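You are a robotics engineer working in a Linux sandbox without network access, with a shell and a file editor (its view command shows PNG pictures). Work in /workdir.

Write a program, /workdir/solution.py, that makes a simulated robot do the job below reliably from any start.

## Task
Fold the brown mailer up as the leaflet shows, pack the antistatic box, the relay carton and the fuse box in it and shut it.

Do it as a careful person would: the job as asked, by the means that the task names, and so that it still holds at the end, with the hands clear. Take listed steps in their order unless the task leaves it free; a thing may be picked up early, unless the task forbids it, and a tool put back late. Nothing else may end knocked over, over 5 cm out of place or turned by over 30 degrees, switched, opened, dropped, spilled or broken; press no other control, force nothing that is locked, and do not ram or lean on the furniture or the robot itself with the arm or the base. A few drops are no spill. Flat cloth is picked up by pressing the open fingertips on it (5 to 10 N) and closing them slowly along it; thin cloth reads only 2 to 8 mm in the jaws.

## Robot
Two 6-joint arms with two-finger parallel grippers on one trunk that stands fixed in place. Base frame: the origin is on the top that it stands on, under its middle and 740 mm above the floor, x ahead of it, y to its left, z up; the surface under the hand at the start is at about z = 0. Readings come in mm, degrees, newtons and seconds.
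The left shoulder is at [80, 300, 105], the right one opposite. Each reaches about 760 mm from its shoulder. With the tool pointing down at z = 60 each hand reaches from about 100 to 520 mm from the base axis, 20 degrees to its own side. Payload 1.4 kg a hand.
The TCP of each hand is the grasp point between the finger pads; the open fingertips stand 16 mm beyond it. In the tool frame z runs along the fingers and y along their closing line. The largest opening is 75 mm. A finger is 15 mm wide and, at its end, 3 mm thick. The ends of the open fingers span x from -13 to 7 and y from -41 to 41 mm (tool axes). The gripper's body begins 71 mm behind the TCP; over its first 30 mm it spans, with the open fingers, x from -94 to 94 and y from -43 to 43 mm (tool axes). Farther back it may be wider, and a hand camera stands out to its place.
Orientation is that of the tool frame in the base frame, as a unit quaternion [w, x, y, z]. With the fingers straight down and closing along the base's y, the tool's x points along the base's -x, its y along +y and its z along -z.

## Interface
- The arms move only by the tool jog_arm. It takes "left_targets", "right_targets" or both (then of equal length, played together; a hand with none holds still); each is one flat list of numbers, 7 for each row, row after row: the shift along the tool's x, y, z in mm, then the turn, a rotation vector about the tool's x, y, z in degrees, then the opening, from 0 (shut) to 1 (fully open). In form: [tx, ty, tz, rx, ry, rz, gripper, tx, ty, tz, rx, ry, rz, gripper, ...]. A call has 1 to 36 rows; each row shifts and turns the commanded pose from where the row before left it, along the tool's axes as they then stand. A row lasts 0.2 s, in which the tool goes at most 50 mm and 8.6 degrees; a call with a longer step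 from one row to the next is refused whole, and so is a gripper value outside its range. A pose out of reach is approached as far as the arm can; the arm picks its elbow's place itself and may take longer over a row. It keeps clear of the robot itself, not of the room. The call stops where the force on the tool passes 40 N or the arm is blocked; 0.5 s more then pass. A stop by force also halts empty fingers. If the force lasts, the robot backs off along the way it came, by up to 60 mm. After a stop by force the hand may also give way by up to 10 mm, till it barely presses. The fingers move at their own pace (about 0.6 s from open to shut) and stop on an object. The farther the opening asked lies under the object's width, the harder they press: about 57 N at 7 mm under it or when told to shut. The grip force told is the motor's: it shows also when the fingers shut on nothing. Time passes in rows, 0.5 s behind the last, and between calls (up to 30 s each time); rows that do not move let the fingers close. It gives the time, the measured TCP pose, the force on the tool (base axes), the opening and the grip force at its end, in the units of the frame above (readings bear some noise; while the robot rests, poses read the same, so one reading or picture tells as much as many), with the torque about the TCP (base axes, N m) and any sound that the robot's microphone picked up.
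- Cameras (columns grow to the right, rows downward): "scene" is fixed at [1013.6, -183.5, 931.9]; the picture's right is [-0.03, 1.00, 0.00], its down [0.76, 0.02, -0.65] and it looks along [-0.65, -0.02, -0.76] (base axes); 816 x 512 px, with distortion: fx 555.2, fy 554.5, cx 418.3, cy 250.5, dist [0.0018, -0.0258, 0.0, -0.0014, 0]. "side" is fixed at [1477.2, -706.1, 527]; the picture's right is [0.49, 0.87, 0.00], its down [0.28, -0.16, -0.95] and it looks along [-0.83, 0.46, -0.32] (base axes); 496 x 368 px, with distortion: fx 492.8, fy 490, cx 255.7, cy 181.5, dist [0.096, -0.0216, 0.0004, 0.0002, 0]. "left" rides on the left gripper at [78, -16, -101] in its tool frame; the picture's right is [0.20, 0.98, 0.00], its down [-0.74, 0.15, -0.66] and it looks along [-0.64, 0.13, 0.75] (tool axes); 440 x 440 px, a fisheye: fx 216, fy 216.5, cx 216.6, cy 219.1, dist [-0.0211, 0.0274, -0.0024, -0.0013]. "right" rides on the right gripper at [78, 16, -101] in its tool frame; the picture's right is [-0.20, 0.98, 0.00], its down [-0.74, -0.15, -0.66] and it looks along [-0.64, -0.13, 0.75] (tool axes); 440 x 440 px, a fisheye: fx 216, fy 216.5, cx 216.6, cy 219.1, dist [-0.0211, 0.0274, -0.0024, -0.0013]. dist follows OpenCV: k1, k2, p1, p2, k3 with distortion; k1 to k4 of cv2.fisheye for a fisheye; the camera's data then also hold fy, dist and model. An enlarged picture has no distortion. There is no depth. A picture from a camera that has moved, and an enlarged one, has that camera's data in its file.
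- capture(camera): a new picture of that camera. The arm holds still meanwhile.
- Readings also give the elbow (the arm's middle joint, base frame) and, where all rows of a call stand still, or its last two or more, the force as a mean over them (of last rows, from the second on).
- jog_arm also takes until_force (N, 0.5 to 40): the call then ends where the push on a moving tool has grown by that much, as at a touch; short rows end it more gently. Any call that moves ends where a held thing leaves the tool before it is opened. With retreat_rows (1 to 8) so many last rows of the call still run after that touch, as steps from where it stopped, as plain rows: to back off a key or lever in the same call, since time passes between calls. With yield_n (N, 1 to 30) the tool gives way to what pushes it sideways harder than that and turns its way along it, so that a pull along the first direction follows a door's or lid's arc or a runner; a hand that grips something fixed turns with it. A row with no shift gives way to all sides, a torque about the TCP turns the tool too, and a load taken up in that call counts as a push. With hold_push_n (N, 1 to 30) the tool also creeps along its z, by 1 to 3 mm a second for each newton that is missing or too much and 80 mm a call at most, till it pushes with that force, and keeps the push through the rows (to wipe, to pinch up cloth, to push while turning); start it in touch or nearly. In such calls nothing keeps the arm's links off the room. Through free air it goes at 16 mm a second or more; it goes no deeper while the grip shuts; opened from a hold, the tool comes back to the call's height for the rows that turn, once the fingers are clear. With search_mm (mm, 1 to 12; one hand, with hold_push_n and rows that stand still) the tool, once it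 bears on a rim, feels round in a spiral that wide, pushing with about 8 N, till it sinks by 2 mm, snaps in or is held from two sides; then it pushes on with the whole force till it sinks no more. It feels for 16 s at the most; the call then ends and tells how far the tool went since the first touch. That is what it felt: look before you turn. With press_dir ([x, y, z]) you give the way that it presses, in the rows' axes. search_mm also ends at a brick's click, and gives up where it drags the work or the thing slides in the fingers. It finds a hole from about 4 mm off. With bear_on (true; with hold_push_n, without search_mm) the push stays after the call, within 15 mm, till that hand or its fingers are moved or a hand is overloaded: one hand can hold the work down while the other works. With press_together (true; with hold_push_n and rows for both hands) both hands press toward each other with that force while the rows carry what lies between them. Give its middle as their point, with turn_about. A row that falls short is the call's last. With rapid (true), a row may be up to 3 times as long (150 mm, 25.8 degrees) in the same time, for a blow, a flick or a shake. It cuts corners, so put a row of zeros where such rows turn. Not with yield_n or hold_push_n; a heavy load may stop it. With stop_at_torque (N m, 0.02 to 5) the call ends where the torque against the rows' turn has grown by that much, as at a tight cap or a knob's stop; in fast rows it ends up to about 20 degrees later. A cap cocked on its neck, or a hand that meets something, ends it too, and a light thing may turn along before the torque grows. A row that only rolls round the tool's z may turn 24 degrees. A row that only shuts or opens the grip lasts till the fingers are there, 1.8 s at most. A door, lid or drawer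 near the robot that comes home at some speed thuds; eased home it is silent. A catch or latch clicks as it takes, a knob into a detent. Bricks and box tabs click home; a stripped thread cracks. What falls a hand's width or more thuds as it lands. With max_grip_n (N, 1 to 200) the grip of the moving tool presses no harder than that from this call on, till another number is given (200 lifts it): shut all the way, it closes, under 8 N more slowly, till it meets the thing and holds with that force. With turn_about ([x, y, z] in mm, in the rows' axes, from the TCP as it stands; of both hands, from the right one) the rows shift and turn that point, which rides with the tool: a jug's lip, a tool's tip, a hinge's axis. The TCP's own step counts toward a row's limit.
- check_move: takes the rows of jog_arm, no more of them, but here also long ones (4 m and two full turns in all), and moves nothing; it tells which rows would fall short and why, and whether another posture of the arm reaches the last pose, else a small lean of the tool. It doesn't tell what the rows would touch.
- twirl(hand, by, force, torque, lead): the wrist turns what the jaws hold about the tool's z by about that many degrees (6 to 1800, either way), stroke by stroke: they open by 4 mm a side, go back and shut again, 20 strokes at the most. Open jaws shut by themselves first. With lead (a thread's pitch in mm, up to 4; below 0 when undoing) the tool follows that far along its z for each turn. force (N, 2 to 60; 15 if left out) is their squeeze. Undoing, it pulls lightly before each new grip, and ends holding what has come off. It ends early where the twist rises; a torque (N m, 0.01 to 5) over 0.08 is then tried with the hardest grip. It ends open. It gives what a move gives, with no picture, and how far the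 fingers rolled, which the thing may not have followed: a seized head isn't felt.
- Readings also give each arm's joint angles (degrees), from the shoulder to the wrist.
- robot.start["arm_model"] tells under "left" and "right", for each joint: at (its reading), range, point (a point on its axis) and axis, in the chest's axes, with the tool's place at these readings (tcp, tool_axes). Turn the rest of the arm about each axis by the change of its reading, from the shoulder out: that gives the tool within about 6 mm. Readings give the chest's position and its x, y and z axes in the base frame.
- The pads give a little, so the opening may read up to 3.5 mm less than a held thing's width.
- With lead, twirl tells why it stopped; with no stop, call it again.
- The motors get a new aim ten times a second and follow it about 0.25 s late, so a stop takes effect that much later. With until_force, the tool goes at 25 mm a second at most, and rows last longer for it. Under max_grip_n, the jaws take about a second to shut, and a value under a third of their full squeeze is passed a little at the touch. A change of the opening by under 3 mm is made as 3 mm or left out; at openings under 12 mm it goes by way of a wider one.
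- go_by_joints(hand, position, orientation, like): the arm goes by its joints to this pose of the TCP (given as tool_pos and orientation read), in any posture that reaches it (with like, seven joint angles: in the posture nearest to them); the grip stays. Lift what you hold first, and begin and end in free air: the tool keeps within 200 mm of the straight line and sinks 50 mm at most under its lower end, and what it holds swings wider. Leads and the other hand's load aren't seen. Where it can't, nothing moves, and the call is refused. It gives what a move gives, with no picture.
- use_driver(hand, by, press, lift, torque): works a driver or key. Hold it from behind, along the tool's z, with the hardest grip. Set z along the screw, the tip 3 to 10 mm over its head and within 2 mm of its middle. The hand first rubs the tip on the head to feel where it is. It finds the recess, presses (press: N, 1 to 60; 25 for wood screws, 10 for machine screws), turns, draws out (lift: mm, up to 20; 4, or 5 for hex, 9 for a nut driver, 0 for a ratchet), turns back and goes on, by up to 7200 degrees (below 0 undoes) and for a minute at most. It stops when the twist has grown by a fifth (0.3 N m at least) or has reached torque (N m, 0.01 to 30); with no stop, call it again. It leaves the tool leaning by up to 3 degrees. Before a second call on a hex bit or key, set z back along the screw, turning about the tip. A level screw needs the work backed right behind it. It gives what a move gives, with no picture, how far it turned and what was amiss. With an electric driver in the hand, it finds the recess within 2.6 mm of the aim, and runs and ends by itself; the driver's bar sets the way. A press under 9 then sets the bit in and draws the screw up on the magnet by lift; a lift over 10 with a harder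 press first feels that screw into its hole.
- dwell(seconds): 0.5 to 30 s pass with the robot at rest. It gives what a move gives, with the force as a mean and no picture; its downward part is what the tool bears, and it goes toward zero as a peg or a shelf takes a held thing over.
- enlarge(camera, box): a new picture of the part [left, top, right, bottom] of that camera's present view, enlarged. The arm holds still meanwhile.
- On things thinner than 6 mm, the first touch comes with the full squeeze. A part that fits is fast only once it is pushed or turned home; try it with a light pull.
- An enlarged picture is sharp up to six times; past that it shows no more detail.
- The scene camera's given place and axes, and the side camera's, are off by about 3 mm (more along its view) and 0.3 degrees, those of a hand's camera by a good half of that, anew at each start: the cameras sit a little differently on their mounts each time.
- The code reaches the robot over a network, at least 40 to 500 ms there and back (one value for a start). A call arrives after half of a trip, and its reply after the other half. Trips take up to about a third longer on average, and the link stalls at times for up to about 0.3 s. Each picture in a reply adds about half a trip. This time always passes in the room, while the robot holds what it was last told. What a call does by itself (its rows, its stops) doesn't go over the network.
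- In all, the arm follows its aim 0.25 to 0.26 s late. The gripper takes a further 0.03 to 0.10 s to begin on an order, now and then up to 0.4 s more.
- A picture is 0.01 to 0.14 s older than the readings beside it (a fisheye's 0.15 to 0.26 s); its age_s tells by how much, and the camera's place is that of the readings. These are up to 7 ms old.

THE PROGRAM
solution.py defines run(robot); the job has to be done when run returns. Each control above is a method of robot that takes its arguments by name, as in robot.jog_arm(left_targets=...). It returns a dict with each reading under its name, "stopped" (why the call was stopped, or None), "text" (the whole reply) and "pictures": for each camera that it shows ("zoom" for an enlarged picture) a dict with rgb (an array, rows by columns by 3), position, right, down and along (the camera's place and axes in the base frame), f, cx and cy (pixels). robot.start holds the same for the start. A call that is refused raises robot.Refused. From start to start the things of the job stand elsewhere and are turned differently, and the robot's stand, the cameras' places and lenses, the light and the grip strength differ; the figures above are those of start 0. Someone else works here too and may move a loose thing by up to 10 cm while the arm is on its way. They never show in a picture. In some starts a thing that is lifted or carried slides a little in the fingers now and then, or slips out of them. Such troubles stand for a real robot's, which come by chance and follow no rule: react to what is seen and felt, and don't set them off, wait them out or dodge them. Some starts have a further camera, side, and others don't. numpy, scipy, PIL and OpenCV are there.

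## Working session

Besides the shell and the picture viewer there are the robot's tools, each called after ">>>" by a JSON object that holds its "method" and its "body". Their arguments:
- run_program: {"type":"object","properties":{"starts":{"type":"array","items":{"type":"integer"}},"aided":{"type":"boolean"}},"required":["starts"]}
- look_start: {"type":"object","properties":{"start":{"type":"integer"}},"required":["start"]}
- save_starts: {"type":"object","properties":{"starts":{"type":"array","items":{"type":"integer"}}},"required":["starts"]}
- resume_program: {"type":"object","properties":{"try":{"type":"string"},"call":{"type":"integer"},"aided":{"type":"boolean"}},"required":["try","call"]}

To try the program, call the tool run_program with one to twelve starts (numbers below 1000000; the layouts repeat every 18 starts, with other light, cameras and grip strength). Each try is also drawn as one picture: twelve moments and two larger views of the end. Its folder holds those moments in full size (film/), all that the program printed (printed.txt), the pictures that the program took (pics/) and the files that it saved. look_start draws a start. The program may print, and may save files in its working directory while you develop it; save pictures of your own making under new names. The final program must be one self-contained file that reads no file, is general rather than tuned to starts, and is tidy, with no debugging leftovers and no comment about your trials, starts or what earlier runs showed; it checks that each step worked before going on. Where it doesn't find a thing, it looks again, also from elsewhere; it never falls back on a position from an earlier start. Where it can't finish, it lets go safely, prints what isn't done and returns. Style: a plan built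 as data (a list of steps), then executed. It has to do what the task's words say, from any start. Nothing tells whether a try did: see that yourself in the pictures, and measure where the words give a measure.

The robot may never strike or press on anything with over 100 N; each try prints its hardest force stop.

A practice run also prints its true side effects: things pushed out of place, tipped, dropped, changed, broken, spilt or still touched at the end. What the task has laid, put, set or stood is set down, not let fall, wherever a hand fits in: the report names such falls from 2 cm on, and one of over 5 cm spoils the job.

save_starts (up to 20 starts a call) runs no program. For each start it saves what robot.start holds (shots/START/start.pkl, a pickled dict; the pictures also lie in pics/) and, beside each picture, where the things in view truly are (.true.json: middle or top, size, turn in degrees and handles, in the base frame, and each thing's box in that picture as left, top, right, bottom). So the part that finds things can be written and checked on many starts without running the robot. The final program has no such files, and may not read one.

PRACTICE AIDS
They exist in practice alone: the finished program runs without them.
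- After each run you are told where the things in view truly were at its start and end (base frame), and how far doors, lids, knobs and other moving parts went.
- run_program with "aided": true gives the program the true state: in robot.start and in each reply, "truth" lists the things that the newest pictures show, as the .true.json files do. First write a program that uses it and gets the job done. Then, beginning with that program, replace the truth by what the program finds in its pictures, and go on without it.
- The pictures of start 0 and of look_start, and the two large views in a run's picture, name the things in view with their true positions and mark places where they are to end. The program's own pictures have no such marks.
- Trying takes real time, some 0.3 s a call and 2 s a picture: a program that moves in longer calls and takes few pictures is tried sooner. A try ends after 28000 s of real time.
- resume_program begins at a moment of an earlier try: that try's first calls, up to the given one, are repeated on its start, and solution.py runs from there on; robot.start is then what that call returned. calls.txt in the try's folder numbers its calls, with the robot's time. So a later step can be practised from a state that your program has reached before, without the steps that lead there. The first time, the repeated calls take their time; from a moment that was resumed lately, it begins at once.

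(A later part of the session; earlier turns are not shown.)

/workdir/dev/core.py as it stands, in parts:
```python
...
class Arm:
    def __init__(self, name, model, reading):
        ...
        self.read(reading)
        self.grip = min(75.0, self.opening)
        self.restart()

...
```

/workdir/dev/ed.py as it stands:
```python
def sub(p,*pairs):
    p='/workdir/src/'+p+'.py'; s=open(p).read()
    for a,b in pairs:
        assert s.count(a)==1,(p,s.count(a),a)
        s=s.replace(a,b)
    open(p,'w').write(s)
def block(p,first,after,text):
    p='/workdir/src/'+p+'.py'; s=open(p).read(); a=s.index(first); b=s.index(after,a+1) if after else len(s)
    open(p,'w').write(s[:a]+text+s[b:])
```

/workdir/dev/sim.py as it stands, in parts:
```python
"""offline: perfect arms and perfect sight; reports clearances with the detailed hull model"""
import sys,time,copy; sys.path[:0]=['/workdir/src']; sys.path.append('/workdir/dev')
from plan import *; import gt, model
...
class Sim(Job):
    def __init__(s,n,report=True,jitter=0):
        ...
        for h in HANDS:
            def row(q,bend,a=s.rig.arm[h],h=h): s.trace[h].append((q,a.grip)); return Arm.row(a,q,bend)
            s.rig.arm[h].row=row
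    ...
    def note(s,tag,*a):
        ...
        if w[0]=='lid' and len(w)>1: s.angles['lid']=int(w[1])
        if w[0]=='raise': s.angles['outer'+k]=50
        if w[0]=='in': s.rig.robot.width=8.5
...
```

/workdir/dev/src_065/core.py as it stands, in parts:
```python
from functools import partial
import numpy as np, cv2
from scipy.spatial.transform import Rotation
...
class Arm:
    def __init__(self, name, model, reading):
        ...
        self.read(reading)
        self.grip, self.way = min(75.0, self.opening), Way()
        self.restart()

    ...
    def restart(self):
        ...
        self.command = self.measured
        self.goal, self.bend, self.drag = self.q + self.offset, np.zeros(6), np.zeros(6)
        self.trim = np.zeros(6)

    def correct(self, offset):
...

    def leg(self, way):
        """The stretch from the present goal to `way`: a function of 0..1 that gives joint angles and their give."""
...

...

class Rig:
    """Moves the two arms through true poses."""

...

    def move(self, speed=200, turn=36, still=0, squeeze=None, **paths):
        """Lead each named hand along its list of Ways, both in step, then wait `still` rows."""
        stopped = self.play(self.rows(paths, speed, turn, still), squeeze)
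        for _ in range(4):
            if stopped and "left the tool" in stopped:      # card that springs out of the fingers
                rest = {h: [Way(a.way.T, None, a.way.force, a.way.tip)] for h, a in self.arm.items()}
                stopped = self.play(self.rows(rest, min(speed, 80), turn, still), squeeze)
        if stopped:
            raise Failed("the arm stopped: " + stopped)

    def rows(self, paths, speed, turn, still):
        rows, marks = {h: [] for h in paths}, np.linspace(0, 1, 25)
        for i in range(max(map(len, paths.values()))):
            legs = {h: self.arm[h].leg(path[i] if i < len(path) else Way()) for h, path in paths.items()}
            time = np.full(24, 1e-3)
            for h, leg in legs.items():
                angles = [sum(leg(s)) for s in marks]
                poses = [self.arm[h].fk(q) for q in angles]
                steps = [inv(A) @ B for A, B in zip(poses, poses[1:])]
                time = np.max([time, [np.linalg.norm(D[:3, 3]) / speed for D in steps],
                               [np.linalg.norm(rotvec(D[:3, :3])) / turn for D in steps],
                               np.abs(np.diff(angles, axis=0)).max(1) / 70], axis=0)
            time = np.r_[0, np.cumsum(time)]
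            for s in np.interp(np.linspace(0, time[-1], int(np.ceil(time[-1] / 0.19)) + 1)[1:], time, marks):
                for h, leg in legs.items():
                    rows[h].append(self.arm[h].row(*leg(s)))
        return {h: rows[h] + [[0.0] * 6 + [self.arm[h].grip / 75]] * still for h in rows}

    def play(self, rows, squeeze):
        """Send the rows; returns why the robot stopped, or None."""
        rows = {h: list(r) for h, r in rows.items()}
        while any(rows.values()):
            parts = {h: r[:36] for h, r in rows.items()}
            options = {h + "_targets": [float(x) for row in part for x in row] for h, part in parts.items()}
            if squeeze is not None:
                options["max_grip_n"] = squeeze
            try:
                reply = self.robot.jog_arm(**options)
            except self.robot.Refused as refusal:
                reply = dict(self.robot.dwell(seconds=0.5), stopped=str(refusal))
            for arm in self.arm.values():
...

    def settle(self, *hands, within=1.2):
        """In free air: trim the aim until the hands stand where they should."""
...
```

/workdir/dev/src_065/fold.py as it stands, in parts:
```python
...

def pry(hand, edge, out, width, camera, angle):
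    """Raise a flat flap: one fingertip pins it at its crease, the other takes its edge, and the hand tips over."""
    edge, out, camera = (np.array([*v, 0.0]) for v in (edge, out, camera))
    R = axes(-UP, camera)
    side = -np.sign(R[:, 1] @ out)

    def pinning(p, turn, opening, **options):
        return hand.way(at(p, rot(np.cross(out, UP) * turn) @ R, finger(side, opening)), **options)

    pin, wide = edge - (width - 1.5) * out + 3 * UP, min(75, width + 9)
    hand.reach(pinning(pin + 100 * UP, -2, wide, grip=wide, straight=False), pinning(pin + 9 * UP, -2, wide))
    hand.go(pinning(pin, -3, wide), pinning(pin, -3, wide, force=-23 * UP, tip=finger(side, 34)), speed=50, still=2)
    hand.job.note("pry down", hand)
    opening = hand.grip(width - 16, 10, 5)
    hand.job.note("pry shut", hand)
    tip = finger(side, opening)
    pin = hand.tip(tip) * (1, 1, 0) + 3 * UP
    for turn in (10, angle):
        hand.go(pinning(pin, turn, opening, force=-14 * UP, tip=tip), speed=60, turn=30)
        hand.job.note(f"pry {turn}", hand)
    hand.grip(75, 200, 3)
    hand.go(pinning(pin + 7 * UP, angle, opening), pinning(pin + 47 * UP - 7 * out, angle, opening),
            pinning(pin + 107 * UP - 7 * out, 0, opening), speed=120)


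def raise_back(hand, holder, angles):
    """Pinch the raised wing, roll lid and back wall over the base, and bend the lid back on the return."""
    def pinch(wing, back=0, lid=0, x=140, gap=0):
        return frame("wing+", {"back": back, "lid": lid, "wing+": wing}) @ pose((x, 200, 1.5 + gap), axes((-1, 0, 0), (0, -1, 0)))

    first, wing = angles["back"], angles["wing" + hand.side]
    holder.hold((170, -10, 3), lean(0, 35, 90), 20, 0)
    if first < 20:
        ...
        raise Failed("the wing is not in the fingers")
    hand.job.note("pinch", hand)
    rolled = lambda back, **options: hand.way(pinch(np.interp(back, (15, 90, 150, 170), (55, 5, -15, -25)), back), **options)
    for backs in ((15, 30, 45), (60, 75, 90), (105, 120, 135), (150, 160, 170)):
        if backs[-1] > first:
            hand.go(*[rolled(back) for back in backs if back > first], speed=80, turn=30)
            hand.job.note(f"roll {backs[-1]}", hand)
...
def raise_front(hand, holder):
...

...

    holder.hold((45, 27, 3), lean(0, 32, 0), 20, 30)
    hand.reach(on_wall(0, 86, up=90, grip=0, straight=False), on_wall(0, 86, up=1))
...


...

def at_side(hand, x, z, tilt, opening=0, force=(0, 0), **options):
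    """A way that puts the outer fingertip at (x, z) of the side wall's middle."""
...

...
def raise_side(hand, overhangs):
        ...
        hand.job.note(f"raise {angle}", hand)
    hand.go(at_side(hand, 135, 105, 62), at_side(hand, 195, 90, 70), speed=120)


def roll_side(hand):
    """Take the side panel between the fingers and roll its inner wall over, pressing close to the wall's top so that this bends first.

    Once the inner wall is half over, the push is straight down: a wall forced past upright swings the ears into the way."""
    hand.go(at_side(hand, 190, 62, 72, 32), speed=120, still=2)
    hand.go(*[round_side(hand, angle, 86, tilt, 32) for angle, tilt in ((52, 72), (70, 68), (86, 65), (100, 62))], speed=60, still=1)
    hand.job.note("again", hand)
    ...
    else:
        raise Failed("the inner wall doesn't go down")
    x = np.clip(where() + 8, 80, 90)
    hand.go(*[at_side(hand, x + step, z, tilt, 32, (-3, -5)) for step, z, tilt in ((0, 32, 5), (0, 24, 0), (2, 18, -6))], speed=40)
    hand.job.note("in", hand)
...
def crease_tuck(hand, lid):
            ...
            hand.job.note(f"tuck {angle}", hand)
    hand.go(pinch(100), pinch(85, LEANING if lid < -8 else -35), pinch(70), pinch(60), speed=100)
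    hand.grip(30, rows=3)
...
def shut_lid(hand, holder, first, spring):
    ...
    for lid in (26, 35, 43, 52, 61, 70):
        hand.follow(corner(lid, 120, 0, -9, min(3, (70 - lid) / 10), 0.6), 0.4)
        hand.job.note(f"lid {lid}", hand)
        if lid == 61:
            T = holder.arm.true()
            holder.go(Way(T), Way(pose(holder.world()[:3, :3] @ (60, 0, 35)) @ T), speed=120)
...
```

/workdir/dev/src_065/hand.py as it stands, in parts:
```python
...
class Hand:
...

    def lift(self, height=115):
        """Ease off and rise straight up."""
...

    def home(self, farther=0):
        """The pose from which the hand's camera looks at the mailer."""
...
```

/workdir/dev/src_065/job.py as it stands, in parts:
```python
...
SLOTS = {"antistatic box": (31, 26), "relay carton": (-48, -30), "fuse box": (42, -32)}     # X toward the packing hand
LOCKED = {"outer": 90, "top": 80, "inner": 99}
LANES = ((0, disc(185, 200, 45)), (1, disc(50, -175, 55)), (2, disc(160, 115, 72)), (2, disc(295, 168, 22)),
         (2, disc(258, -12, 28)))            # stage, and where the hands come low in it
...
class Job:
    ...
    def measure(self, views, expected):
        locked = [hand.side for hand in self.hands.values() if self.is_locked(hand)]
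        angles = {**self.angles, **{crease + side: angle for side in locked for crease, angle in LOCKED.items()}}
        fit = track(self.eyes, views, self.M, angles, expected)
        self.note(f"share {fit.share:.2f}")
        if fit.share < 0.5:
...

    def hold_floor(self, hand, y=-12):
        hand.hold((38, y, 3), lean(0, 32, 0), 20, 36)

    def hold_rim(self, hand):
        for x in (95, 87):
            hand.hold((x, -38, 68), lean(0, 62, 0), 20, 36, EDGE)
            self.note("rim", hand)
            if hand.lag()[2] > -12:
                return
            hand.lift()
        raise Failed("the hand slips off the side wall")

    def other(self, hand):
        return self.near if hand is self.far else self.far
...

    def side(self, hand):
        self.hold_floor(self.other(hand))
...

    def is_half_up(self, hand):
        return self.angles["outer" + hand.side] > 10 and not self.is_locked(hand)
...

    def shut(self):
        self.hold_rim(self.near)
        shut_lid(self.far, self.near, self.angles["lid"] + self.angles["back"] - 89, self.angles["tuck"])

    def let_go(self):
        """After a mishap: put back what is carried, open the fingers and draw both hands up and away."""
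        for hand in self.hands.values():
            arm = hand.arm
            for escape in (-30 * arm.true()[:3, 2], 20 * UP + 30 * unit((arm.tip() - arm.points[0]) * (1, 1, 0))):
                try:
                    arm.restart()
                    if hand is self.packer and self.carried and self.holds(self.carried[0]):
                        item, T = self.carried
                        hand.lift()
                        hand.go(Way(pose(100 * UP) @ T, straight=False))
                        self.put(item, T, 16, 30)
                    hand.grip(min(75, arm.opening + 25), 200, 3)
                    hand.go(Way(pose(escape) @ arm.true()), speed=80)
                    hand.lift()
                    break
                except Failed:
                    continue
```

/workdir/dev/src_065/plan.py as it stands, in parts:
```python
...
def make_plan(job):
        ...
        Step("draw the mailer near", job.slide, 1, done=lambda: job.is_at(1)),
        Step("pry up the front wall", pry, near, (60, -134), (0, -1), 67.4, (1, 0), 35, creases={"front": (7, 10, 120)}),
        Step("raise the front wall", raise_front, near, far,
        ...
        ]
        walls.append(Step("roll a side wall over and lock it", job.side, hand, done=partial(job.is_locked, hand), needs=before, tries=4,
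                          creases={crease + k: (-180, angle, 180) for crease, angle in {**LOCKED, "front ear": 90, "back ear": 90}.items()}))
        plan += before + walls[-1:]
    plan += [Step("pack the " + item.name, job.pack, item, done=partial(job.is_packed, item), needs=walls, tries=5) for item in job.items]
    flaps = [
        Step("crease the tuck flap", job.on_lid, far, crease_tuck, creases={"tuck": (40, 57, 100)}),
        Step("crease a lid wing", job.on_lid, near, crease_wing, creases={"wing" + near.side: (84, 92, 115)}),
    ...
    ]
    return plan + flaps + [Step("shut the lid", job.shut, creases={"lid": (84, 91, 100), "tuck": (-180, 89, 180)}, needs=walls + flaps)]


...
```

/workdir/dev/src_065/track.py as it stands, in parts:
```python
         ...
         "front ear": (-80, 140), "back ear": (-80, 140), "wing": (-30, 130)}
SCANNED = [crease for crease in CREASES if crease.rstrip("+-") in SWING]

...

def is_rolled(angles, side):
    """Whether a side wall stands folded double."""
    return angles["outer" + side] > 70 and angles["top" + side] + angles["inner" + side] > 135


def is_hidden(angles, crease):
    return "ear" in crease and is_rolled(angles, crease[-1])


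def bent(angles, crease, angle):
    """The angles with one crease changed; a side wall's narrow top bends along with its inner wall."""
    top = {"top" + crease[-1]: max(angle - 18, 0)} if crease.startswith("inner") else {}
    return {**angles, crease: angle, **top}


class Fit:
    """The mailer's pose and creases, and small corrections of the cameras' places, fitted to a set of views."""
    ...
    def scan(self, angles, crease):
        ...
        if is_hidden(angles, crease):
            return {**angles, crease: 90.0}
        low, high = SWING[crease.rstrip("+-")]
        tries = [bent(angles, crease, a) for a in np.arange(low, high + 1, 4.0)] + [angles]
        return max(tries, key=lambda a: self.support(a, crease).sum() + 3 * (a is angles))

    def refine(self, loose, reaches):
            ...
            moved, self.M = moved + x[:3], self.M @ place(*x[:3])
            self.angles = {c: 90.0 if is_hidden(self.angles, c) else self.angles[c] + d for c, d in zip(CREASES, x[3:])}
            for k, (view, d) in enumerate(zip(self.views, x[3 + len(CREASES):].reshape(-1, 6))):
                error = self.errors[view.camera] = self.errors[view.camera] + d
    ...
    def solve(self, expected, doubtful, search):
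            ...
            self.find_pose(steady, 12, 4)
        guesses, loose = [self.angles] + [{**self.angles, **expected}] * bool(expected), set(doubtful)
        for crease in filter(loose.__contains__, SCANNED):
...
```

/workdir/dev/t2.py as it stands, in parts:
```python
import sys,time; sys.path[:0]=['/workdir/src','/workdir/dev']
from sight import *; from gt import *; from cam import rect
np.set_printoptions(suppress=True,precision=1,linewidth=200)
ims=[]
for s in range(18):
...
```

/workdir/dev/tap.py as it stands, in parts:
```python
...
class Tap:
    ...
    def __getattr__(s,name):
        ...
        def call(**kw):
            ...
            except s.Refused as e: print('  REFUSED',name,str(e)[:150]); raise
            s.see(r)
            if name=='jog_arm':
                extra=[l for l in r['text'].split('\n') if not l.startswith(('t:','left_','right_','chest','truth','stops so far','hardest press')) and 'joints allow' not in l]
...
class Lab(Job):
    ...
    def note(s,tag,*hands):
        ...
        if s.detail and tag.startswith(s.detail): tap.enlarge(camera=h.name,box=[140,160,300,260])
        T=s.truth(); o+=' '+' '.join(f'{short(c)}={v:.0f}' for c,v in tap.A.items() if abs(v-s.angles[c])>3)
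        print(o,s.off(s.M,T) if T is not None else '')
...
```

```bash
cd /workdir; cat > /tmp/e1.py <<'E'
import sys; sys.path.insert(0,'/workdir/dev')
from ed import *
sub('core',("from functools import partial\n","import re\nfrom functools import partial\n"),
("""        self.goal, self.bend, self.drag = self.q + self.offset, np.zeros(6), np.zeros(6)
        self.trim = np.zeros(6)
""","""        self.goal, self.bend, self.drag = self.q + self.offset, np.zeros(6), np.zeros(6)
"""),
("self.grip, self.way = min(75.0, self.opening), Way()","self.grip = min(75.0, self.opening)"))
block('core','    def leg(self, way):','class Rig:','''    def aim(self):
        """What the arm was last told: true joint angles, their give under the force wanted, and the opening."""
        return self.goal, self.bend, self.grip

    def leg(self, aim, way):
        """The stretch from `aim` to `way`: a function of 0..1 that gives aims."""
        first, start, grip = aim
        knots, end = [first], start
        if way.T is not None and way.straight:
            shift, A = pose(way.tip), self.fk(first)
            count = int(max(np.linalg.norm(way.T[:3, 3] - A[:3, 3]) / 25, np.linalg.norm(rotvec(A[:3, :3].T @ way.T[:3, :3])) / 12)) + 1
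            for i in range(1, count + 1):
                knots.append(self.ik(blend(A @ shift, way.T @ shift, i / count) @ inv(shift), knots[-1], way.tip))
        elif way.T is not None:
            last = min((self.ik(way.T, first, way.tip), self.posture(way.T, way.tip)), key=lambda q: self.miss(q, way.T))
            heights = [apply(self.fk(q), TIP)[2] for q in (first, last)]
            for s in np.linspace(0, 1, 7)[1:]:
                q = first + s * (last - first)
                sag = np.interp(s, (0, 1), heights) - apply(self.fk(q), TIP)[2]
                knots.append(self.ik(pose(sag * UP) @ self.fk(q), q) if sag > 1 else q)
        if way.T is not None or way.force is not None:
            end = self.yielding(knots[-1], way.force, way.tip)
        places, grip = np.linspace(0, 1, len(knots)), grip if way.grip is None else way.grip
        return lambda s: (np.array([np.interp(s, places, joint) for joint in np.transpose(knots)]), start + s * (end - start), grip)

    def row(self, q, bend, grip):
        """The jog row that takes the arm on to the true joint angles q, allowing for give and friction."""
        self.drag = np.clip(self.drag + 0.5 * (q - self.goal), -STICTION, STICTION)
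        self.goal, self.bend, self.grip = q, bend, grip
        target = q + bend + self.drag + self.trim - self.offset
        target = self.fk(np.clip(target, self.limits[:, 0] + 0.5, self.limits[:, 1] - 0.5))
        step, self.command = inv(self.command) @ target, target
        return [*step[:3, 3], *rotvec(step[:3, :3]), grip / 75]


''')
block('core','    def move(self, speed=200','    def settle(','''    def move(self, speed=200, turn=36, still=0, squeeze=None, **paths):
        """Lead each named hand along its list of Ways, both in step, then wait `still` rows.

        The move is taken up again where card has sprung out of the fingers, and more gently where a press was too hard."""
        aims = self.aims(paths, speed, turn, still)
        for _ in range(6):
            stopped, aims = self.play(aims, squeeze)
            if not stopped:
                return
            hard = [h for h in HANDS if f"({h} hand): the force" in stopped and np.abs(aims[h][0][1]).max() > 2.5]
            if not hard and "left the tool" not in stopped:
                break
            for h, arm in self.arm.items():
                rest = [(q, bend * (0.75 if h in hard else 1), grip) for q, bend, grip in aims[h]]
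                q, bend, grip = rest[0]
                aims[h] = [(arm.goal + s * (q - arm.goal), s * bend, grip) for s in (0.2, 0.4, 0.6, 0.8)] + rest
        raise Failed("the arm stopped: " + stopped)

    def aims(self, paths, speed, turn, still):
        """For each hand, its aims at every row of the move."""
        aims, marks = {h: [self.arm[h].aim()] for h in paths}, np.linspace(0, 1, 25)
        for i in range(max(map(len, paths.values()))):
            legs = {h: self.arm[h].leg(aims[h][-1], path[i] if i < len(path) else Way()) for h, path in paths.items()}
            time = np.full(24, 1e-3)
            for h, leg in legs.items():
                angles = [sum(leg(s)[:2]) for s in marks]
                poses = [self.arm[h].fk(q) for q in angles]
                steps = [inv(A) @ B for A, B in zip(poses, poses[1:])]
                time = np.max([time, [np.linalg.norm(D[:3, 3]) / speed for D in steps],
                               [np.linalg.norm(rotvec(D[:3, :3])) / turn for D in steps],
                               np.abs(np.diff(angles, axis=0)).max(1) / 70], axis=0)
            time = np.r_[0, np.cumsum(time)]
            for s in np.interp(np.linspace(0, time[-1], int(np.ceil(time[-1] / 0.19)) + 1)[1:], time, marks):
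                for h, leg in legs.items():
                    aims[h].append(leg(s))
        return {h: each[1:] + each[-1:] * still for h, each in aims.items()}

    def play(self, aims, squeeze):
        """Send the aims as rows. Returns why the robot stopped, if it did, and both hands' aims from there on."""
        count = max(map(len, aims.values()))
        for first in range(0, count, 36):
            options = {h + "_targets": [float(x) for aim in each[first:first + 36] for x in self.arm[h].row(*aim)] for h, each in aims.items()}
            if squeeze is not None:
                options["max_grip_n"] = squeeze
            before = {h: self.arm[h].command for h in aims}
            try:
                reply = self.robot.jog_arm(**options)
            except self.robot.Refused as refusal:
                raise Failed(f"the move was refused: {refusal}")
            for arm in self.arm.values():
                arm.read(reply)
            self.heard += reply["text"].partition("heard:")[2].partition("\\n")[0]
            short = [h for h in HANDS if h + " hand out of reach" in reply["text"]]
            if reply["stopped"] or short:
                row = re.search(r"row (\\d+)", reply["stopped"] or "")
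                done = min(first + (int(row[1]) - 1 if row else 0), count - 1)
                rest = {h: aims.get(h, [arm.aim()] * count)[done:] for h, arm in self.arm.items()}
                for h in HANDS if reply["stopped"] else short:
                    self.arm[h].restart()
                return reply["stopped"] or "out of reach", rest
        return None, {}

''')
sub('core',('''            options = {h + "_targets": [float(x) for aim in each[first:first + 36] for x in self.arm[h].row(*aim)] for h, each in aims.items()}
            if squeeze is not None:
                options["max_grip_n"] = squeeze
            before = {h: self.arm[h].command for h in aims}
''','''            before = {h: (self.arm[h].command, *self.arm[h].aim()) for h in aims}
            options = {h + "_targets": [float(x) for aim in each[first:first + 36] for x in self.arm[h].row(*aim)] for h, each in aims.items()}
            if squeeze is not None:
                options["max_grip_n"] = squeeze
'''),('''                raise Failed(f"the move was refused: {refusal}")
''','''                for h, state in before.items():
                    self.arm[h].command, self.arm[h].goal, self.arm[h].bend, self.arm[h].grip = state
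                raise Failed(f"the move was refused: {refusal}")
'''))
block('hand','    def lift(self, height=115):','    def home(','''    def ease(self):
        """Stop pressing and stay there."""
        self.arm.trim = np.zeros(6)
        self.go(Way(self.arm.true()), speed=100)

    def lift(self, height=115, opening=None):
        """Ease off, open the fingers if asked to, and rise straight up."""
        T = self.arm.true()
        self.ease()
        if opening:
            self.grip(opening, 200, 3)
        self.go(Way(pose(max(height - self.arm.tip()[2], 0) * UP) @ T), speed=140)

''')
block('fold','def pry(hand','def raise_back(','''def pry(hand, edge, out, width, camera, angle):
    """Raise a flat flap: one fingertip pins it at its crease, the other takes its edge, and the hand tips over.

    Both fingertips are first pressed down alike; from the pose that this gives, the whole press is moved to the pinning one."""
    edge, out, camera = (np.array([*v, 0.0]) for v in (edge, out, camera))
    R = axes(-UP, camera)
    side = -np.sign(R[:, 1] @ out)

    def pinning(p, turn, opening, **options):
        return hand.way(at(p, rot(np.cross(out, UP) * turn) @ R, finger(side, opening)), **options)

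    pin, wide, press = edge - (width - 1.5) * out + 3 * UP, min(75, width + 9), -19 * UP
    hand.reach(pinning(pin + 100 * UP, -2, wide, grip=wide, straight=False), pinning(pin + 9 * UP, -2, wide))
    hand.go(pinning(pin, -2, wide), pinning(pin, -2, wide, force=press), speed=50, still=1)
    hand.job.note("pry both", hand)
    level = hand.local(hand.arm.true())
    hand.go(hand.way(level, force=press, tip=finger(side, width - 6)), still=1)
    hand.job.note("pry down", hand)
    opening = hand.grip(width - 16, 8, 6)
    hand.job.note("pry shut", hand)
    R, tip = level[:3, :3], finger(side, opening)
    pin = hand.tip(tip)
    for turn in (12, angle + 2):
        hand.go(pinning(pin, turn, opening, force=0.9 * press, tip=tip), speed=60, turn=30)
        hand.job.note(f"pry {turn}", hand)
    hand.grip(75, 200, 3)
    pin[2] = 3
    hand.go(pinning(pin + 7 * UP, angle, opening), pinning(pin + 47 * UP - 7 * out, angle, opening),
            pinning(pin + 107 * UP - 7 * out, 0, opening), speed=120)


''')
sub('fold',("holder.hold((170, -10, 3), lean(0, 35, 90), 20, 0)","holder.hold((170, -10, 3), lean(0, 35, 90), 19, 0)"),
("holder.hold((45, 27, 3), lean(0, 32, 0), 20, 30)","holder.hold((45, 27, 3), lean(0, 32, 0), 19, 30)"),
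('''def at_side(hand''','''def hold_front(hand, angle):
    """Pinch the front wall, stand it upright and press on it. Left to lean, it would let a side wall pass upright."""
    def pinch(angle, back=0, **options):
        T = frame("front", {"front": angle}) @ at((62, -109, 1.5), axes((-sin(15), cos(15), 0), (1, 0, 0)))
        return hand.way(T @ pose((0, 0, -back)), **options)

    hand.reach(pinch(angle, 70, grip=44, straight=False), pinch(angle, 32))
    hand.reach(pinch(angle), speed=80)
    if hand.grip(0, 200, 5) < 1:
        raise Failed("the front wall is not in the fingers")
    hand.job.note("front pinch", hand)
    hand.go(pinch(angle, force=-5 * UP), pinch(93, force=-8 * UP), pinch(93, force=-16 * UP), speed=50, still=1)
    hand.job.note("front held", hand)


def at_side(hand'''),
("""    hand.go(at_side(hand, 135, 105, 62), at_side(hand, 195, 90, 70), speed=120)
""","""    hand.go(at_side(hand, 135, 105, 62), at_side(hand, 195, 90, 70), at_side(hand, 225, 130, 55), speed=120)
"""),
('''pressing close to the wall's top so that this bends first.

    Once the inner wall is half over, the push is straight down: a wall forced past upright swings the ears into the way."""
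    hand.go(at_side(hand, 190, 62, 72, 32), speed=120, still=2)
''','''pressing close to the wall's top so that this bends first."""
    hand.go(at_side(hand, 235, 95, 70, 32, straight=False), at_side(hand, 190, 62, 72, 32), speed=140, still=2)
'''),
('''    else:
        raise Failed("the inner wall doesn't go down")
''','''    else:
        hand.go(at_side(hand, 135, 105, 55, 32), at_side(hand, 225, 130, 55, 32), speed=80)
        raise Failed("the inner wall doesn't go down")
'''),
('''    hand.job.note("pinch", hand)
    for angle in (30, 60, 90, 115):
''','''    hand.job.note("pinch", hand)
    if lid > -8:
        hand.go(*[pinch(first, angle) for angle in (*np.arange(lid - 15, -30, -15), -35, LEANING)], speed=100)
    for angle in (30, 60, 90, 115):
'''),
("hand.go(pinch(100), pinch(85, LEANING if lid < -8 else -35), pinch(70), pinch(60), speed=100)","hand.go(pinch(100), pinch(85), pinch(70), pinch(60, max(LEANING, min(lid / 5, 5))), speed=100)"),
('''        if lid == 61:
''','''        if lid == 43:        # from here on a wing would meet the holding fingers
'''),
("min(3, (70 - lid) / 10), 0.6), 0.4)","min(3, (70 - lid) / 7), 0.6), 0.4)"),
)
s=open('/workdir/src/fold.py').read()
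s+='''

def press_lid(hand):
    """Press the lid home, when its tuck flap is in the box."""
    hand.hold((5, -45, 72), lean(0, 40, 90), 12, 0)
    hand.lift(150)
'''
open('/workdir/src/fold.py','w').write(s)
block('job','    def hold_floor(self','    def other(self','''    def hold_floor(self, hand, y=-12):
        hand.hold((38, y, 3), lean(0, 32, 0), 18, 36)

    def hold_rim(self, hand, y=-38, opening=36):
        for x in (95, 87):
            hand.hold((x, y, 68), lean(0, 62, 0), 18, opening, EDGE)
            self.note("rim", hand)
            if hand.lag()[2] > -12:
                return
            hand.lift()
        raise Failed("the hand slips off the side wall")

''')
block('job','    def side(self, hand):','    def is_half_up(','''    def stand(self, hand):
        self.hold_floor(self.other(hand))
        raise_side(hand, self.overhangs(hand))
        self.other(hand).lift()

    def side(self, hand):
        holder, rolled = self.other(hand), is_rolled(self.angles, hand.side)
        if rolled or is_rolled(self.angles, holder.side):
            self.hold_floor(holder)
        else:
            hold_front(holder, self.angles["front"])
        self.rig.heard = ""
        if rolled:
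            hand.reach(at_side(hand, 85, 110, 0, 36, straight=False), at_side(hand, 85, 26, 0, 36))
        else:
            roll_side(hand)
        lock_side(hand)
        holder.lift(opening=36)
        self.locks[hand.side] += max(self.rig.heard.count("click"), 0.7)

''')
block('job','    def shut(self):','    def let_go(','''    def shut(self):
        self.hold_rim(self.near, -46, 18)
        shut_lid(self.far, self.near, self.angles["lid"] + self.angles["back"] - 89, self.angles["tuck"])

''')
block('job','    def let_go(',None,'''    def let_go(self):
        """After a mishap: put back what is carried, open the fingers and draw the hands away, the one that presses last."""
        for hand in sorted(self.hands.values(), key=lambda hand: np.abs(hand.arm.bend).max()):
            arm = hand.arm
            for escape in (-30 * arm.true()[:3, 2], 20 * UP + 30 * unit((arm.tip() - arm.points[0]) * (1, 1, 0))):
                try:
                    hand.ease()
                    if hand is self.packer and self.carried and self.holds(self.carried[0]):
                        item, T = self.carried
                        hand.lift()
                        hand.go(Way(pose(100 * UP) @ T, straight=False))
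                        self.put(item, T, 16, 30)
                    hand.grip(min(75, arm.opening + 25), 200, 3)
                    hand.go(Way(pose(escape) @ arm.true()), speed=80)
                    hand.lift()
                    break
                except Failed:
                    continue
''')
sub('job',('''LOCKED = {"outer": 90, "top": 80, "inner": 99}
''',''),
('''        locked = [hand.side for hand in self.hands.values() if self.is_locked(hand)]
        angles = {**self.angles, **{crease + side: angle for side in locked for crease, angle in LOCKED.items()}}
        fit = track(self.eyes, views, self.M, angles, expected)
''','''        fit = track(self.eyes, views, self.M, self.angles, expected)
'''))
block('track','def is_rolled(','class Fit:','''def is_rolled(angles, side):
    """Whether a side wall stands folded double; no other stays upright."""
    return angles["outer" + side] > 72


def is_hidden(angles, crease):
    return crease[:-1] in DOUBLED and is_rolled(angles, crease[-1])


def bent(angles, changes):
    """The angles with some changed, and with what follows from that for the hidden creases."""
    angles = {**angles, **changes}
    return {c: DOUBLED[c[:-1]] if is_hidden(angles, c) else angle for c, angle in angles.items()}


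''')
sub('track',('''SCANNED = [''','''DOUBLED = {"top": 84, "inner": 95, "front ear": 90, "back ear": 90}      # the creases in a side wall that is folded double
SCANNED = ['''),
('''            return {**angles, crease: 90.0}
        low, high = SWING[crease.rstrip("+-")]
        tries = [bent(angles, crease, a) for a in np.arange(low, high + 1, 4.0)] + [angles]
''','''            return bent(angles, {})
        low, high = SWING[crease.rstrip("+-")]
        top = lambda a: {"top" + crease[-1]: max(a - 18, 0)} if crease.startswith("inner") else {}      # it bends along with the inner wall
        tries = [bent(angles, {crease: a, **top(a)}) for a in np.arange(low, high + 1, 4.0)] + [angles]
'''),
('''            self.angles = {c: 90.0 if is_hidden(self.angles, c) else self.angles[c] + d for c, d in zip(CREASES, x[3:])}
''','''            self.angles = bent(self.angles, {c: self.angles[c] + d for c, d in zip(CREASES, x[3:])})
'''),
("[{**self.angles, **expected}] * bool(expected)","[bent(self.angles, expected)] * bool(expected)"))
block('plan','        walls.append(Step("roll','    plan += [Step("pack','''        stand = Step("stand a side panel up", job.stand, hand, needs=before,
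                     creases={"outer" + k: (30, 50, 120), "inner" + k: (-180, 14, 180)})
        walls.append(Step("roll a side wall over and lock it", job.side, hand, done=partial(job.is_locked, hand), needs=[stand], tries=4,
                          creases={"outer" + k: (72, 90, 120), "inner" + k: (-180, 95, 180), "front": (-180, 89, 180), "back": (-180, 88, 180)}))
        plan += before + [stand, walls[-1]]
''')
sub('plan',('creases={"tuck": (40, 57, 100)}),','creases={"tuck": (40, 57, 100), "lid": (-60, -12, 22)}),'),
('''    return plan + flaps + [Step("shut the lid", job.shut, creases={"lid": (84, 91, 100), "tuck": (-180, 89, 180)}, needs=walls + flaps)]
''','''    tuck = Step("tuck the lid in", job.shut, creases={"lid": (72, 91, 100), "tuck": (-180, 89, 180)}, needs=walls + flaps, tries=4)
    return plan + flaps + [tuck, Step("press the lid home", press_lid, far, creases={"lid": (86, 91, 100)}, needs=[tuck])]
'''))
sub('plan',('''creases={"front": (7, 10, 120)}),''','''creases={"front": (7, 10, 120)}, tries=5),'''))
E
python3 /tmp/e1.py; cat > /tmp/e2.py <<'E'
s=open('/workdir/dev/sim.py').read()
s=s.replace("def row(q,bend,a=s.rig.arm[h],h=h): s.trace[h].append((q,a.grip)); return Arm.row(a,q,bend)","def row(q,bend,grip,a=s.rig.arm[h],h=h): s.trace[h].append((q,grip)); return Arm.row(a,q,bend,grip)")
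open('/workdir/dev/sim.py','w').write(s)
s=open('/workdir/dev/tap.py').read()
s=s.replace("""            s.see(r)
""","""            s.see(r); s.W={h:r.get(h+'_wrist_force',s.__dict__.get('W',{}).get(h)) for h in HANDS}
""")
s=s.replace("""        T=s.truth(); o+=' '""","""        o+=' N'+'/'.join(f'{np.linalg.norm(tap.W[h]):.0f}' for h in HANDS)
        T=s.truth(); o+=' '""")
open('/workdir/dev/tap.py','w').write(s)
E
python3 /tmp/e2.py; export OMP_NUM_THREADS=1 OPENBLAS_NUM_THREADS=1; cd dev; (timeout 500 python3 sim.py 1 3 30 > /tmp/s1.txt 2>&1 & timeout 500 python3 sim.py 5 3 30 > /tmp/s5.txt 2>&1; wait); cut -c1-170 /tmp/s1.txt; echo; grep -v '^  \[' /tmp/s5.txt | tail -5
```

```text
3 pry up a lid wing t=93
  [52 pry 62] l FREE off 15deg 1mm q=[-14.  29.  64.  86.  46. -14.]
4 raise the back wall t=114
  [73 back 90 -40] r  card(-8, finger/wing-)@5/5
  [79 back 85 -30] l FREE off 15deg 1mm q=[-14.  29.  64.  86.  46. -14.]
5 draw the mailer near t=181
  [82 ] l  card(-24, wrist/wing+)@15/16
  [82 ] r  card(-13, rail/wing-)@13/16
  [83 slide [140   0   3] [-140    0    3] [ 0. -0.  0.] [0. 0. 0.] z [np.float64(3.0), np.float64(3.0)]] l  card(-27, motor/lid)@5/10
  [83 slide [140   0   3] [-140    0    3] [ 0. -0.  0.] [0. 0. 0.] z [np.float64(3.0), np.float64(3.0)]] r  card(-13, rail/wing-)@1/10
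6 pry up the front wall t=197
7 raise the front wall t=217
  [94 ] r FREE card(6, rail/lid)@17/18
  [102 front 57] l  other(17, rail/wrist)@3/3
  [103 front 75] l  other(13, rail/wrist)@4/4
  [104 front 94] l  other(12, finger/rail)@3/3
  [105 front 116] l  other(8, finger/rail)@3/3
  [106 front 139] l  other(4, finger/finger)@9/21
  [107 press] l  other(5, finger/finger)@1/18
8 push the mailer out t=255
  [113 ] l  card(-9, finger/fear+)@9/11
  [113 ] r  card(-10, finger/fear-)@9/11
  [114 slide [140   0   3] [-140    0    3] [ 0. -0.  0.] [0. 0. 0.] z [np.float64(3.0), np.float64(3.0)]] l  card(-9, finger/fear+)@1/10
  [114 slide [140   0   3] [-140    0    3] [ 0. -0.  0.] [0. 0. 0.] z [np.float64(3.0), np.float64(3.0)]] r  card(-10, finger/fear-)@1/10
  [115 slide [140   0   3] [-140    0    3] [ 0. -0.  0.] [0. 0. 0.] z [np.float64(3.0), np.float64(3.0)]] l FREE off 5deg 0mm q=[-11.  22.  76.  86.  45. -11.]
9 fold a back ear in t=269
  [116 ] l FREE card(6, finger/lid)@17/18
  [118 ] r FREE card(-3, finger/bear-)@13/13 own(20, cam/foot)@11/13
  [119 ] r  card(-1, finger/bear-)@1/2
  [122 back ear 50] r  card(-6, finger/bear-)@5/6
  [123 back ear 110] r  card(-11, finger/bear-)@5/6
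  [124 back ear 170] r  card(-10, finger/bear-)@1/10
  [129 back ear 170] l FREE off 5deg 0mm q=[-11.  22.  76.  86.  45. -11.]
10 fold a front ear in t=298
  [130 ] l FREE card(7, finger/front)@17/18
  [132 ] r FREE card(4, finger/fear-)@10/10
  [135 front ear 0] r  card(-1, finger/fear-)@5/5
  [136 front ear 50] r  card(-7, finger/fear-)@6/6
  [137 front ear 110] r  card(-9, finger/fear-)@6/6
  [138 front ear 170] r  card(-9, finger/fear-)@1/10
  [143 front ear 170] l FREE off 5deg 0mm q=[-11.  22.  76.  86.  45. -11.]
11 pry up a side panel t=326
  [152 pry 42] l FREE off 5deg 0mm q=[-11.  22.  76.  86.  45. -11.]
12 stand a side panel up t=343
  [153 ] l FREE card(7, finger/front)@17/18
  [161 raise 55] r  card(-8, finger/inner-)@3/3
  [162 raise 75] r  card(-4, finger/inner-)@1/3
  [163 raise 95] r  card(-5, finger/inner-)@3/8
  [166 raise 95] l FREE off 5deg 0mm q=[-11.  22.  76.  86.  45. -11.]
13 roll a side wall over and lock it t=369
  [169 ] l  card(-2, finger/front)@1/6
Traceback (most recent call last):
  File "/workdir/dev/sim.py", line 74, in <module>
    if __name__=='__main__': play(*map(int,sys.argv[1:]))
                             ~~~~^^^^^^^^^^^^^^^^^^^^^^^^
  File "/workdir/dev/sim.py", line 72, in play
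    carry_out(j,st)
    ~~~~~~~~~^^^^^^
  File "/workdir/src/plan.py", line 68, in carry_out
    action()
    ~~~~~~^^
  File "/workdir/src/plan.py", line 80, in attempt
    step.act(*step.args)
    ~~~~~~~~^^^^^^^^^^^^
  File "/workdir/dev/sim.py", line 30, in side
    def side(s,h): Job.side(s,h); s.locks[h.side]=2
                   ~~~~~~~~^^^^^
  File "/workdir/src/job.py", line 424, in side
    hold_front(holder, self.angles["front"])
    ~~~~~~~~~~^^^^^^^^^^^^^^^^^^^^^^^^^^^^^^
  File "/workdir/src/fold.py", line 146, in hold_front
    hand.job.note("front pinch", hand)
    ~~~~~~~~~~~~~^^^^^^^^^^^^^^^^^^^^^
  File "/workdir/dev/sim.py", line 41, in note
    if w[0]=='front' and w[1]!='ear': s.angles['front']=min(90,int(w[1])+5)
                                                               ~~~^^^^^^
ValueError: invalid literal for int() with base 10: 'pinch'

    ~~~~~~~~~~~~~^^^^^^^^^^^^^^^^^^^^^
  File "/workdir/dev/sim.py", line 41, in note
    if w[0]=='front' and w[1]!='ear': s.angles['front']=min(90,int(w[1])+5)
                                                               ~~~^^^^^^
ValueError: invalid literal for int() with base 10: 'pinch'
```

```bash
cd /workdir; sed -i 's/"front pinch"/"wall pinch"/; s/"front held"/"wall held"/' src/fold.py; python3 - <<'E'
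s=open('/workdir/dev/sim.py').read()
s=s.replace("        if w[0]=='raise':","        if w[0]=='wall': s.angles['front']=90\n        if w[0]=='raise' and not is_rolled(s.angles,'-' if k=='+' else '+'): s.angles['front']=68\n        if w[0]=='raise':")
open('/workdir/dev/sim.py','w').write(s)
E
export OMP_NUM_THREADS=1 OPENBLAS_NUM_THREADS=1; cd dev; (timeout 500 python3 sim.py 1 13 30 > /tmp/s1.txt 2>&1 & timeout 500 python3 sim.py 5 13 30 > /tmp/s5.txt 2>&1; wait); grep -v 'ear' /tmp/s1.txt | cut -c1-150; echo; grep -v '^  \[' /tmp/s5.txt | tail -3; awk '/^13/{p=1}/^14/{p=0}p' /tmp/s5.txt
```

```text
13 roll a side wall over and lock it t=369
  [167 ] l FREE off 14deg 1mm q=[ 22.  47.  47.  86.  68. -63.]
  [168 ] l  off 9deg 1mm q=[ 24.  50.  48.  86.  68. -63.]
  [169 ] l  card(-3, finger/front)@1/6
  [170 wall pinch] l  card(-3, finger/front)@5/10
  [172 wall held] r  card(-13, rail/inner-)@11/12
  [178 over 45] r  card(-5, finger/front)@5/5 other(8, wrist/wrist)@5/5
  [180 in] r  card(-8, finger/outer-)@1/4 other(8, wrist/wrist)@1/4
  [182 shut] r  card(-9, finger/front)@13/15 other(17, wrist/wrist)@1/15
  [183 down] r  card(-8, finger/front)@1/5
  [184 down] r  other(14, wrist/wrist)@1/3
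  [185 down] r  other(16, wrist/wrist)@1/3
  [186 down] r  other(15, wrist/wrist)@1/2
  [187 down] r  other(14, wrist/wrist)@1/13
  [188 top] r  other(14, wrist/wrist)@1/7
  [189 top] r  other(14, wrist/wrist)@1/4
  [190 top] r  other(17, wrist/wrist)@1/2
  [191 top] l  card(-2, finger/front)@1/3
  [193 top] l  other(14, wrist/wrist)@3/3
  [194 top] l FREE off 5deg 0mm q=[-11.  22.  76.  86.  45. -11.]
16 pry up a side panel t=477
  [231 pry 42] l FREE off 5deg 0mm q=[-11.  22.  76.  86.  45. -11.]
17 stand a side panel up t=493
  [240 raise 55] l  card(-8, finger/inner+)@3/3
  [241 raise 75] l  card(-4, finger/inner+)@1/3
  [242 raise 95] l  card(-5, finger/inner+)@3/8
  [245 raise 95] l FREE off 5deg 0mm q=[-11.  22.  76.  86.  45. -11.]
18 roll a side wall over and lock it t=520
  [249 ] l  card(-13, rail/inner+)@11/12
  [252 over 76] l  card(-1, cam/wing+)@2/2
  [253 over 69] l  card(-1, cam/wing+)@2/2
  [254 over 58] l  card(-2, cam/wing+)@2/2
  [255 over 45] l  card(-6, cam/lid)@5/5
  [258 shut] l  card(-4, cam/wing+)@1/5
  [259 shut] l  card(-8, finger/front)@13/14
  [260 down] l  card(-8, cam/wing+)@1/5
  [261 down] l  card(-1, cam/wing+)@1/3
  [271 top] l FREE off 5deg 0mm q=[-11.  22.  76.  86.  45. -11.]
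19 pack the antistatic box t=568
  [287 ] l FREE off 5deg 0mm q=[-11.  22.  76.  86.  45. -11.]
20 pack the relay carton t=596
  [303 ] l FREE off 5deg 0mm q=[-11.  22.  76.  86.  45. -11.]
21 pack the fuse box t=626
  [319 ] l FREE off 5deg 0mm q=[-11.  22.  76.  86.  45. -11.]
22 crease the tuck flap t=656
  [330 tuck 115] r  off 8deg 1mm q=[  3. -13. 136. -13.  11.  36.]
  [333 tuck 115] l FREE off 5deg 0mm q=[-11.  22.  76.  86.  45. -11.]
23 crease a lid wing t=687
  [343 start] l  card(-1, finger/wing+)@3/3
  [346 wing 105] l  card(-8, finger/wing+)@4/4
  [347 wing 135] l  card(-8, finger/wing+)@1/1
  [348 wing 135] l  card(-8, finger/wing+)@1/6
  [349 pinch] l  card(-8, finger/wing+)@1/4
  [350 pinch] l  card(-5, finger/wing+)@1/9 off 9deg 1mm q=[ -17.  -16.  131.   76.   25. -116.]
  [353 pinch] l FREE off 5deg 0mm q=[-11.  22.  76.  86.  45. -11.]
24 crease a lid wing t=731
  [366 wing 105] r  card(-8, finger/wing-)@4/4
  [367 wing 135] r  card(-8, finger/wing-)@1/1
  [368 wing 135] r  card(-8, finger/wing-)@1/6
  [369 pinch] r  card(-8, finger/wing-)@1/4
  [370 pinch] r  card(-4, finger/wing-)@1/9
  [373 pinch] l FREE off 5deg 0mm q=[-11.  22.  76.  86.  45. -11.]
25 tuck the lid in t=775
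  [378 rim] r  card(-6, finger/tuck)@4/4
  [379 rim] r  card(-12, finger/lid)@4/4
  [380 rim] r  card(-13, rail/tuck)@1/3
  [381 lid] r  card(-13, rail/tuck)@1/3
  [382 fold 57] r  card(-13, rail/tuck)@1/4
  [383 fold 72] r  card(-13, rail/tuck)@1/3
  [384 fold 87] r  card(-13, rail/tuck)@1/3
  [385 fold 102] r  card(-13, rail/tuck)@1/3
  [386 fold 117] r  card(-7, rail/tuck)@1/2
  [388 lid 26] r  card(-12, finger/tuck)@1/4
  [389 lid 35] r  card(-12, finger/tuck)@3/3
  [391 lid 43] r  card(-11, finger/tuck)@1/3
  [392 lid 52] r  card(-11, rail/tuck)@3/3
  [393 lid 61] r  card(-11, rail/tuck)@3/3
  [394 lid 70] r  card(-8, finger/tuck)@1/4
  [395 open 38] r  card(-3, finger/tuck)@1/4
  [397 open 70] r  card(-2, finger/lid)@3/4
  [398 down 90] r  card(-6, finger/lid)@3/3
  [399 down 80] r  card(-7, finger/lid)@1/2
  [400 down 71] r  card(-7, finger/lid)@1/5
  [401 down 71] r  card(-7, finger/lid)@1/4
  [403 down 71] l FREE off 5deg 0mm q=[-11.  22.  76.  86.  45. -11.]
26 press the lid home t=826

24 crease a lid wing t=747
25 tuck the lid in t=791
26 press the lid home t=842
13 roll a side wall over and lock it t=379
  [169 ] r FREE off 14deg 1mm q=[ 22.  47.  47.  86.  68. -63.]
  [170 ] r  off 9deg 1mm q=[ 24.  50.  48.  86.  68. -63.]
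  [171 ] r  card(-3, finger/front)@1/6
  [172 wall pinch] r  card(-3, finger/front)@5/10
  [174 wall held] l  card(-13, rail/inner+)@11/12
  [180 over 45] l  card(-5, finger/front)@5/5 other(10, wrist/rail)@5/5
  [181 in] l  card(-8, finger/fear+)@1/5 other(10, wrist/rail)@1/5
  [182 in] l  card(-8, finger/fear+)@1/4 other(15, wrist/rail)@1/4
  [183 shut] l  card(-3, finger/fear+)@1/5
  [184 shut] l  card(-9, finger/front)@13/15
  [185 down] l  card(-8, finger/front)@1/5
  [188 down] l  other(19, wrist/wrist)@1/2
  [189 down] l  other(20, wrist/wrist)@1/13
  [190 top] l  other(21, wrist/wrist)@1/7
  [191 top] l  other(21, wrist/wrist)@1/4
  [193 top] r  card(-2, finger/front)@1/3
```

```bash
cd /workdir; sed -i 's/    hand.reach(pinch(angle, 70, grip=44, straight=False), pinch(angle, 32))/    angle = max(angle, 78)\n    hand.reach(pinch(angle, 70, grip=44, straight=False), pinch(angle, 32))/' src/fold.py; cat > dev/t31.py <<'E'
from sim import *
import model,itertools
j=play(1,99,1,report=False); j.stage=2; j.M=j.places[2]
A={**j.angles,'back':84,'lid':-20,'front':90,'outer-':50,'inner-':14,'front ear-':85,'back ear-':85,'front ear+':-12,'back ear+':-36}
h=j.far
for x,z,t in((235,95,70),(190,62,72)):
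    W=at_side(h,x,z,t,32); q=h.arm.posture(W.T); print(x,q.round(),model.card(model.parts(h.name,q,32),j.M,OLD(A),skip=()))
R=[model.parts(h.name,h.arm.posture(at_side(h,x,z,t,o).T),o) for x,z,t,o in((85,18,-6,32),(88,24,0,32),(104,26,0,0),(104,75,0,0),(100,115,0,0))]
h=j.near
for tilt in(15,22,28,34):
  for x in(55,65,75,85):
    o=[]
    for a in(78,93):
        T=frame("front",{"front":a})@at((x,-109,1.5),axes((-sin(tilt),cos(tilt),0),(1,0,0))); W=h.way(T); q=h.arm.posture(W.T); P=model.parts(h.name,q,3)
        o.append(f"m{h.arm.miss(q,W.T):.0f} {model.card(P,j.M,OLD({**A,'front':a}),skip=(),names=[n for n in model.PAN if n!='front'])} gap {min(model.gap(P,r) for r in R)}")
    print(tilt,x,' | '.join(o))
E
cd dev; export OMP_NUM_THREADS=1; timeout 500 python3 t31.py
```

```text
235 [-12.  36.  94.  80.  23. -32.] (41, 'tipP/inner-')
190 [ -5.  36. 104.  57.  19. -17.] (20, 'tipP/inner-')
15 55 m0 (33, 'tipP/base') gap (2, 'rail/wrist') | m0 (31, 'tipP/base') gap (2, 'wrist/wrist')
15 65 m0 (26, 'tipM/fear+') gap (7, 'rail/wrist') | m0 (26, 'tipP/fear+') gap (9, 'wrist/wrist')
15 75 m0 (16, 'tipP/fear+') gap (13, 'rail/wrist') | m0 (16, 'tipM/fear+') gap (16, 'wrist/wrist')
15 85 m0 (6, 'tipP/fear+') gap (18, 'rail/wrist') | m0 (6, 'tipM/fear+') gap (22, 'rail/wrist')
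22 55 m0 (30, 'tipP/base') gap (5, 'rail/wrist') | m0 (29, 'tipP/base') gap (14, 'rail/wrist')
22 65 m0 (21, 'tipP/fear+') gap (11, 'rail/wrist') | m0 (21, 'tipP/fear+') gap (16, 'rail/wrist')
22 75 m0 (12, 'tipP/fear+') gap (17, 'rail/wrist') | m0 (12, 'tipP/fear+') gap (25, 'rail/wrist')
22 85 m0 (3, 'tipM/fear+') gap (23, 'rail/wrist') | m0 (3, 'tipP/fear+') gap (27, 'rail/wrist')
28 55 m0 (26, 'tipM/fear+') gap (14, 'rail/wrist') | m0 (26, 'tipM/fear+') gap (16, 'rail/wrist')
28 65 m0 (17, 'tipM/fear+') gap (20, 'rail/wrist') | m0 (17, 'tipM/fear+') gap (25, 'rail/wrist')
28 75 m0 (9, 'tipP/fear+') gap (25, 'rail/wrist') | m0 (9, 'tipP/fear+') gap (27, 'rail/wrist')
28 85 m0 (0, 'finger/fear+') gap (32, 'rail/wrist') | m0 (0, 'finger/fear+') gap (35, 'rail/wrist')
34 55 m0 (21, 'tipP/fear+') gap (21, 'rail/wrist') | m0 (21, 'tipP/fear+') gap (25, 'rail/wrist')
34 65 m0 (13, 'finger/fear+') gap (26, 'rail/wrist') | m0 (13, 'finger/fear+') gap (27, 'rail/wrist')
34 75 m0 (5, 'finger/fear+') gap (31, 'rail/wrist') | m0 (5, 'finger/fear+') gap (34, 'rail/wrist')
34 85 m0 (-1, 'finger/fear+') gap (38, 'rail/wrist') | m0 (-1, 'finger/fear+') gap (42, 'rail/wrist')
```

```bash
cd /workdir; sed -i 's/at((62, -109, 1.5), axes((-sin(15), cos(15), 0), (1, 0, 0)))/at((65, -109, 1.5), axes((-sin(30), cos(30), 0), (1, 0, 0)))/' src/fold.py; cat > dev/t32.py <<'E'
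from sim import *
import model
old=Sim.move
def move(s,**kw):
    old(s,**kw)
    if s.tag=='wall held' and 'right' in kw: print({k:v for k,v in s.angles.items() if k[-1]=='-'},s.M[:2,3],[q.round() for q,_ in s.trace['right']][::3])
Sim.move=move
play(1,13,13)
E
cd dev; export OMP_NUM_THREADS=1; timeout 500 python3 t32.py | cut -c1-400
```

```text
13 roll a side wall over and lock it t=369
  [170 wall pinch] l  card(-5, finger/front)@7/11
{'outer-': 50, 'top-': 0.0, 'inner-': 14, 'front ear-': 84, 'back ear-': 84, 'wing-': 6} [362.7  34.9] [array([-2., 25., 79., 82., 41., -6.]), array([-10.,  33.,  91.,  81.,  28., -26.]), array([ -8.,  35., 101.,  65.,  20., -23.]), array([ -5.,  35., 104.,  57.,  19., -17.])]
  [172 wall held] r  card(-13, rail/inner-)@11/12
{'outer-': 50, 'top-': 0.0, 'inner-': 14, 'front ear-': 84, 'back ear-': 84, 'wing-': 6} [362.7  34.9] [array([ -4.,  34., 106.,  52.,  18., -12.]), array([  1.,  29., 110.,  39.,  19.,   2.]), array([  5.,  24., 112.,  33.,  24.,  12.]), array([ 10.,  22., 112.,  27.,  28.,  21.])]
  [178 over 45] r  card(-5, finger/front)@5/5
  [179 in] r  card(-8, finger/fear-)@1/5
  [180 in] r  card(-8, finger/outer-)@1/4
  [181 shut] r  card(-3, finger/fear-)@1/5
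  [182 shut] r  card(-9, finger/front)@13/15
  [183 down] r  card(-8, finger/front)@1/5
  [191 top] l  card(-5, finger/front)@1/4
  [194 top] l FREE off 5deg 0mm q=[-11.  22.  76.  86.  45. -11.]
```

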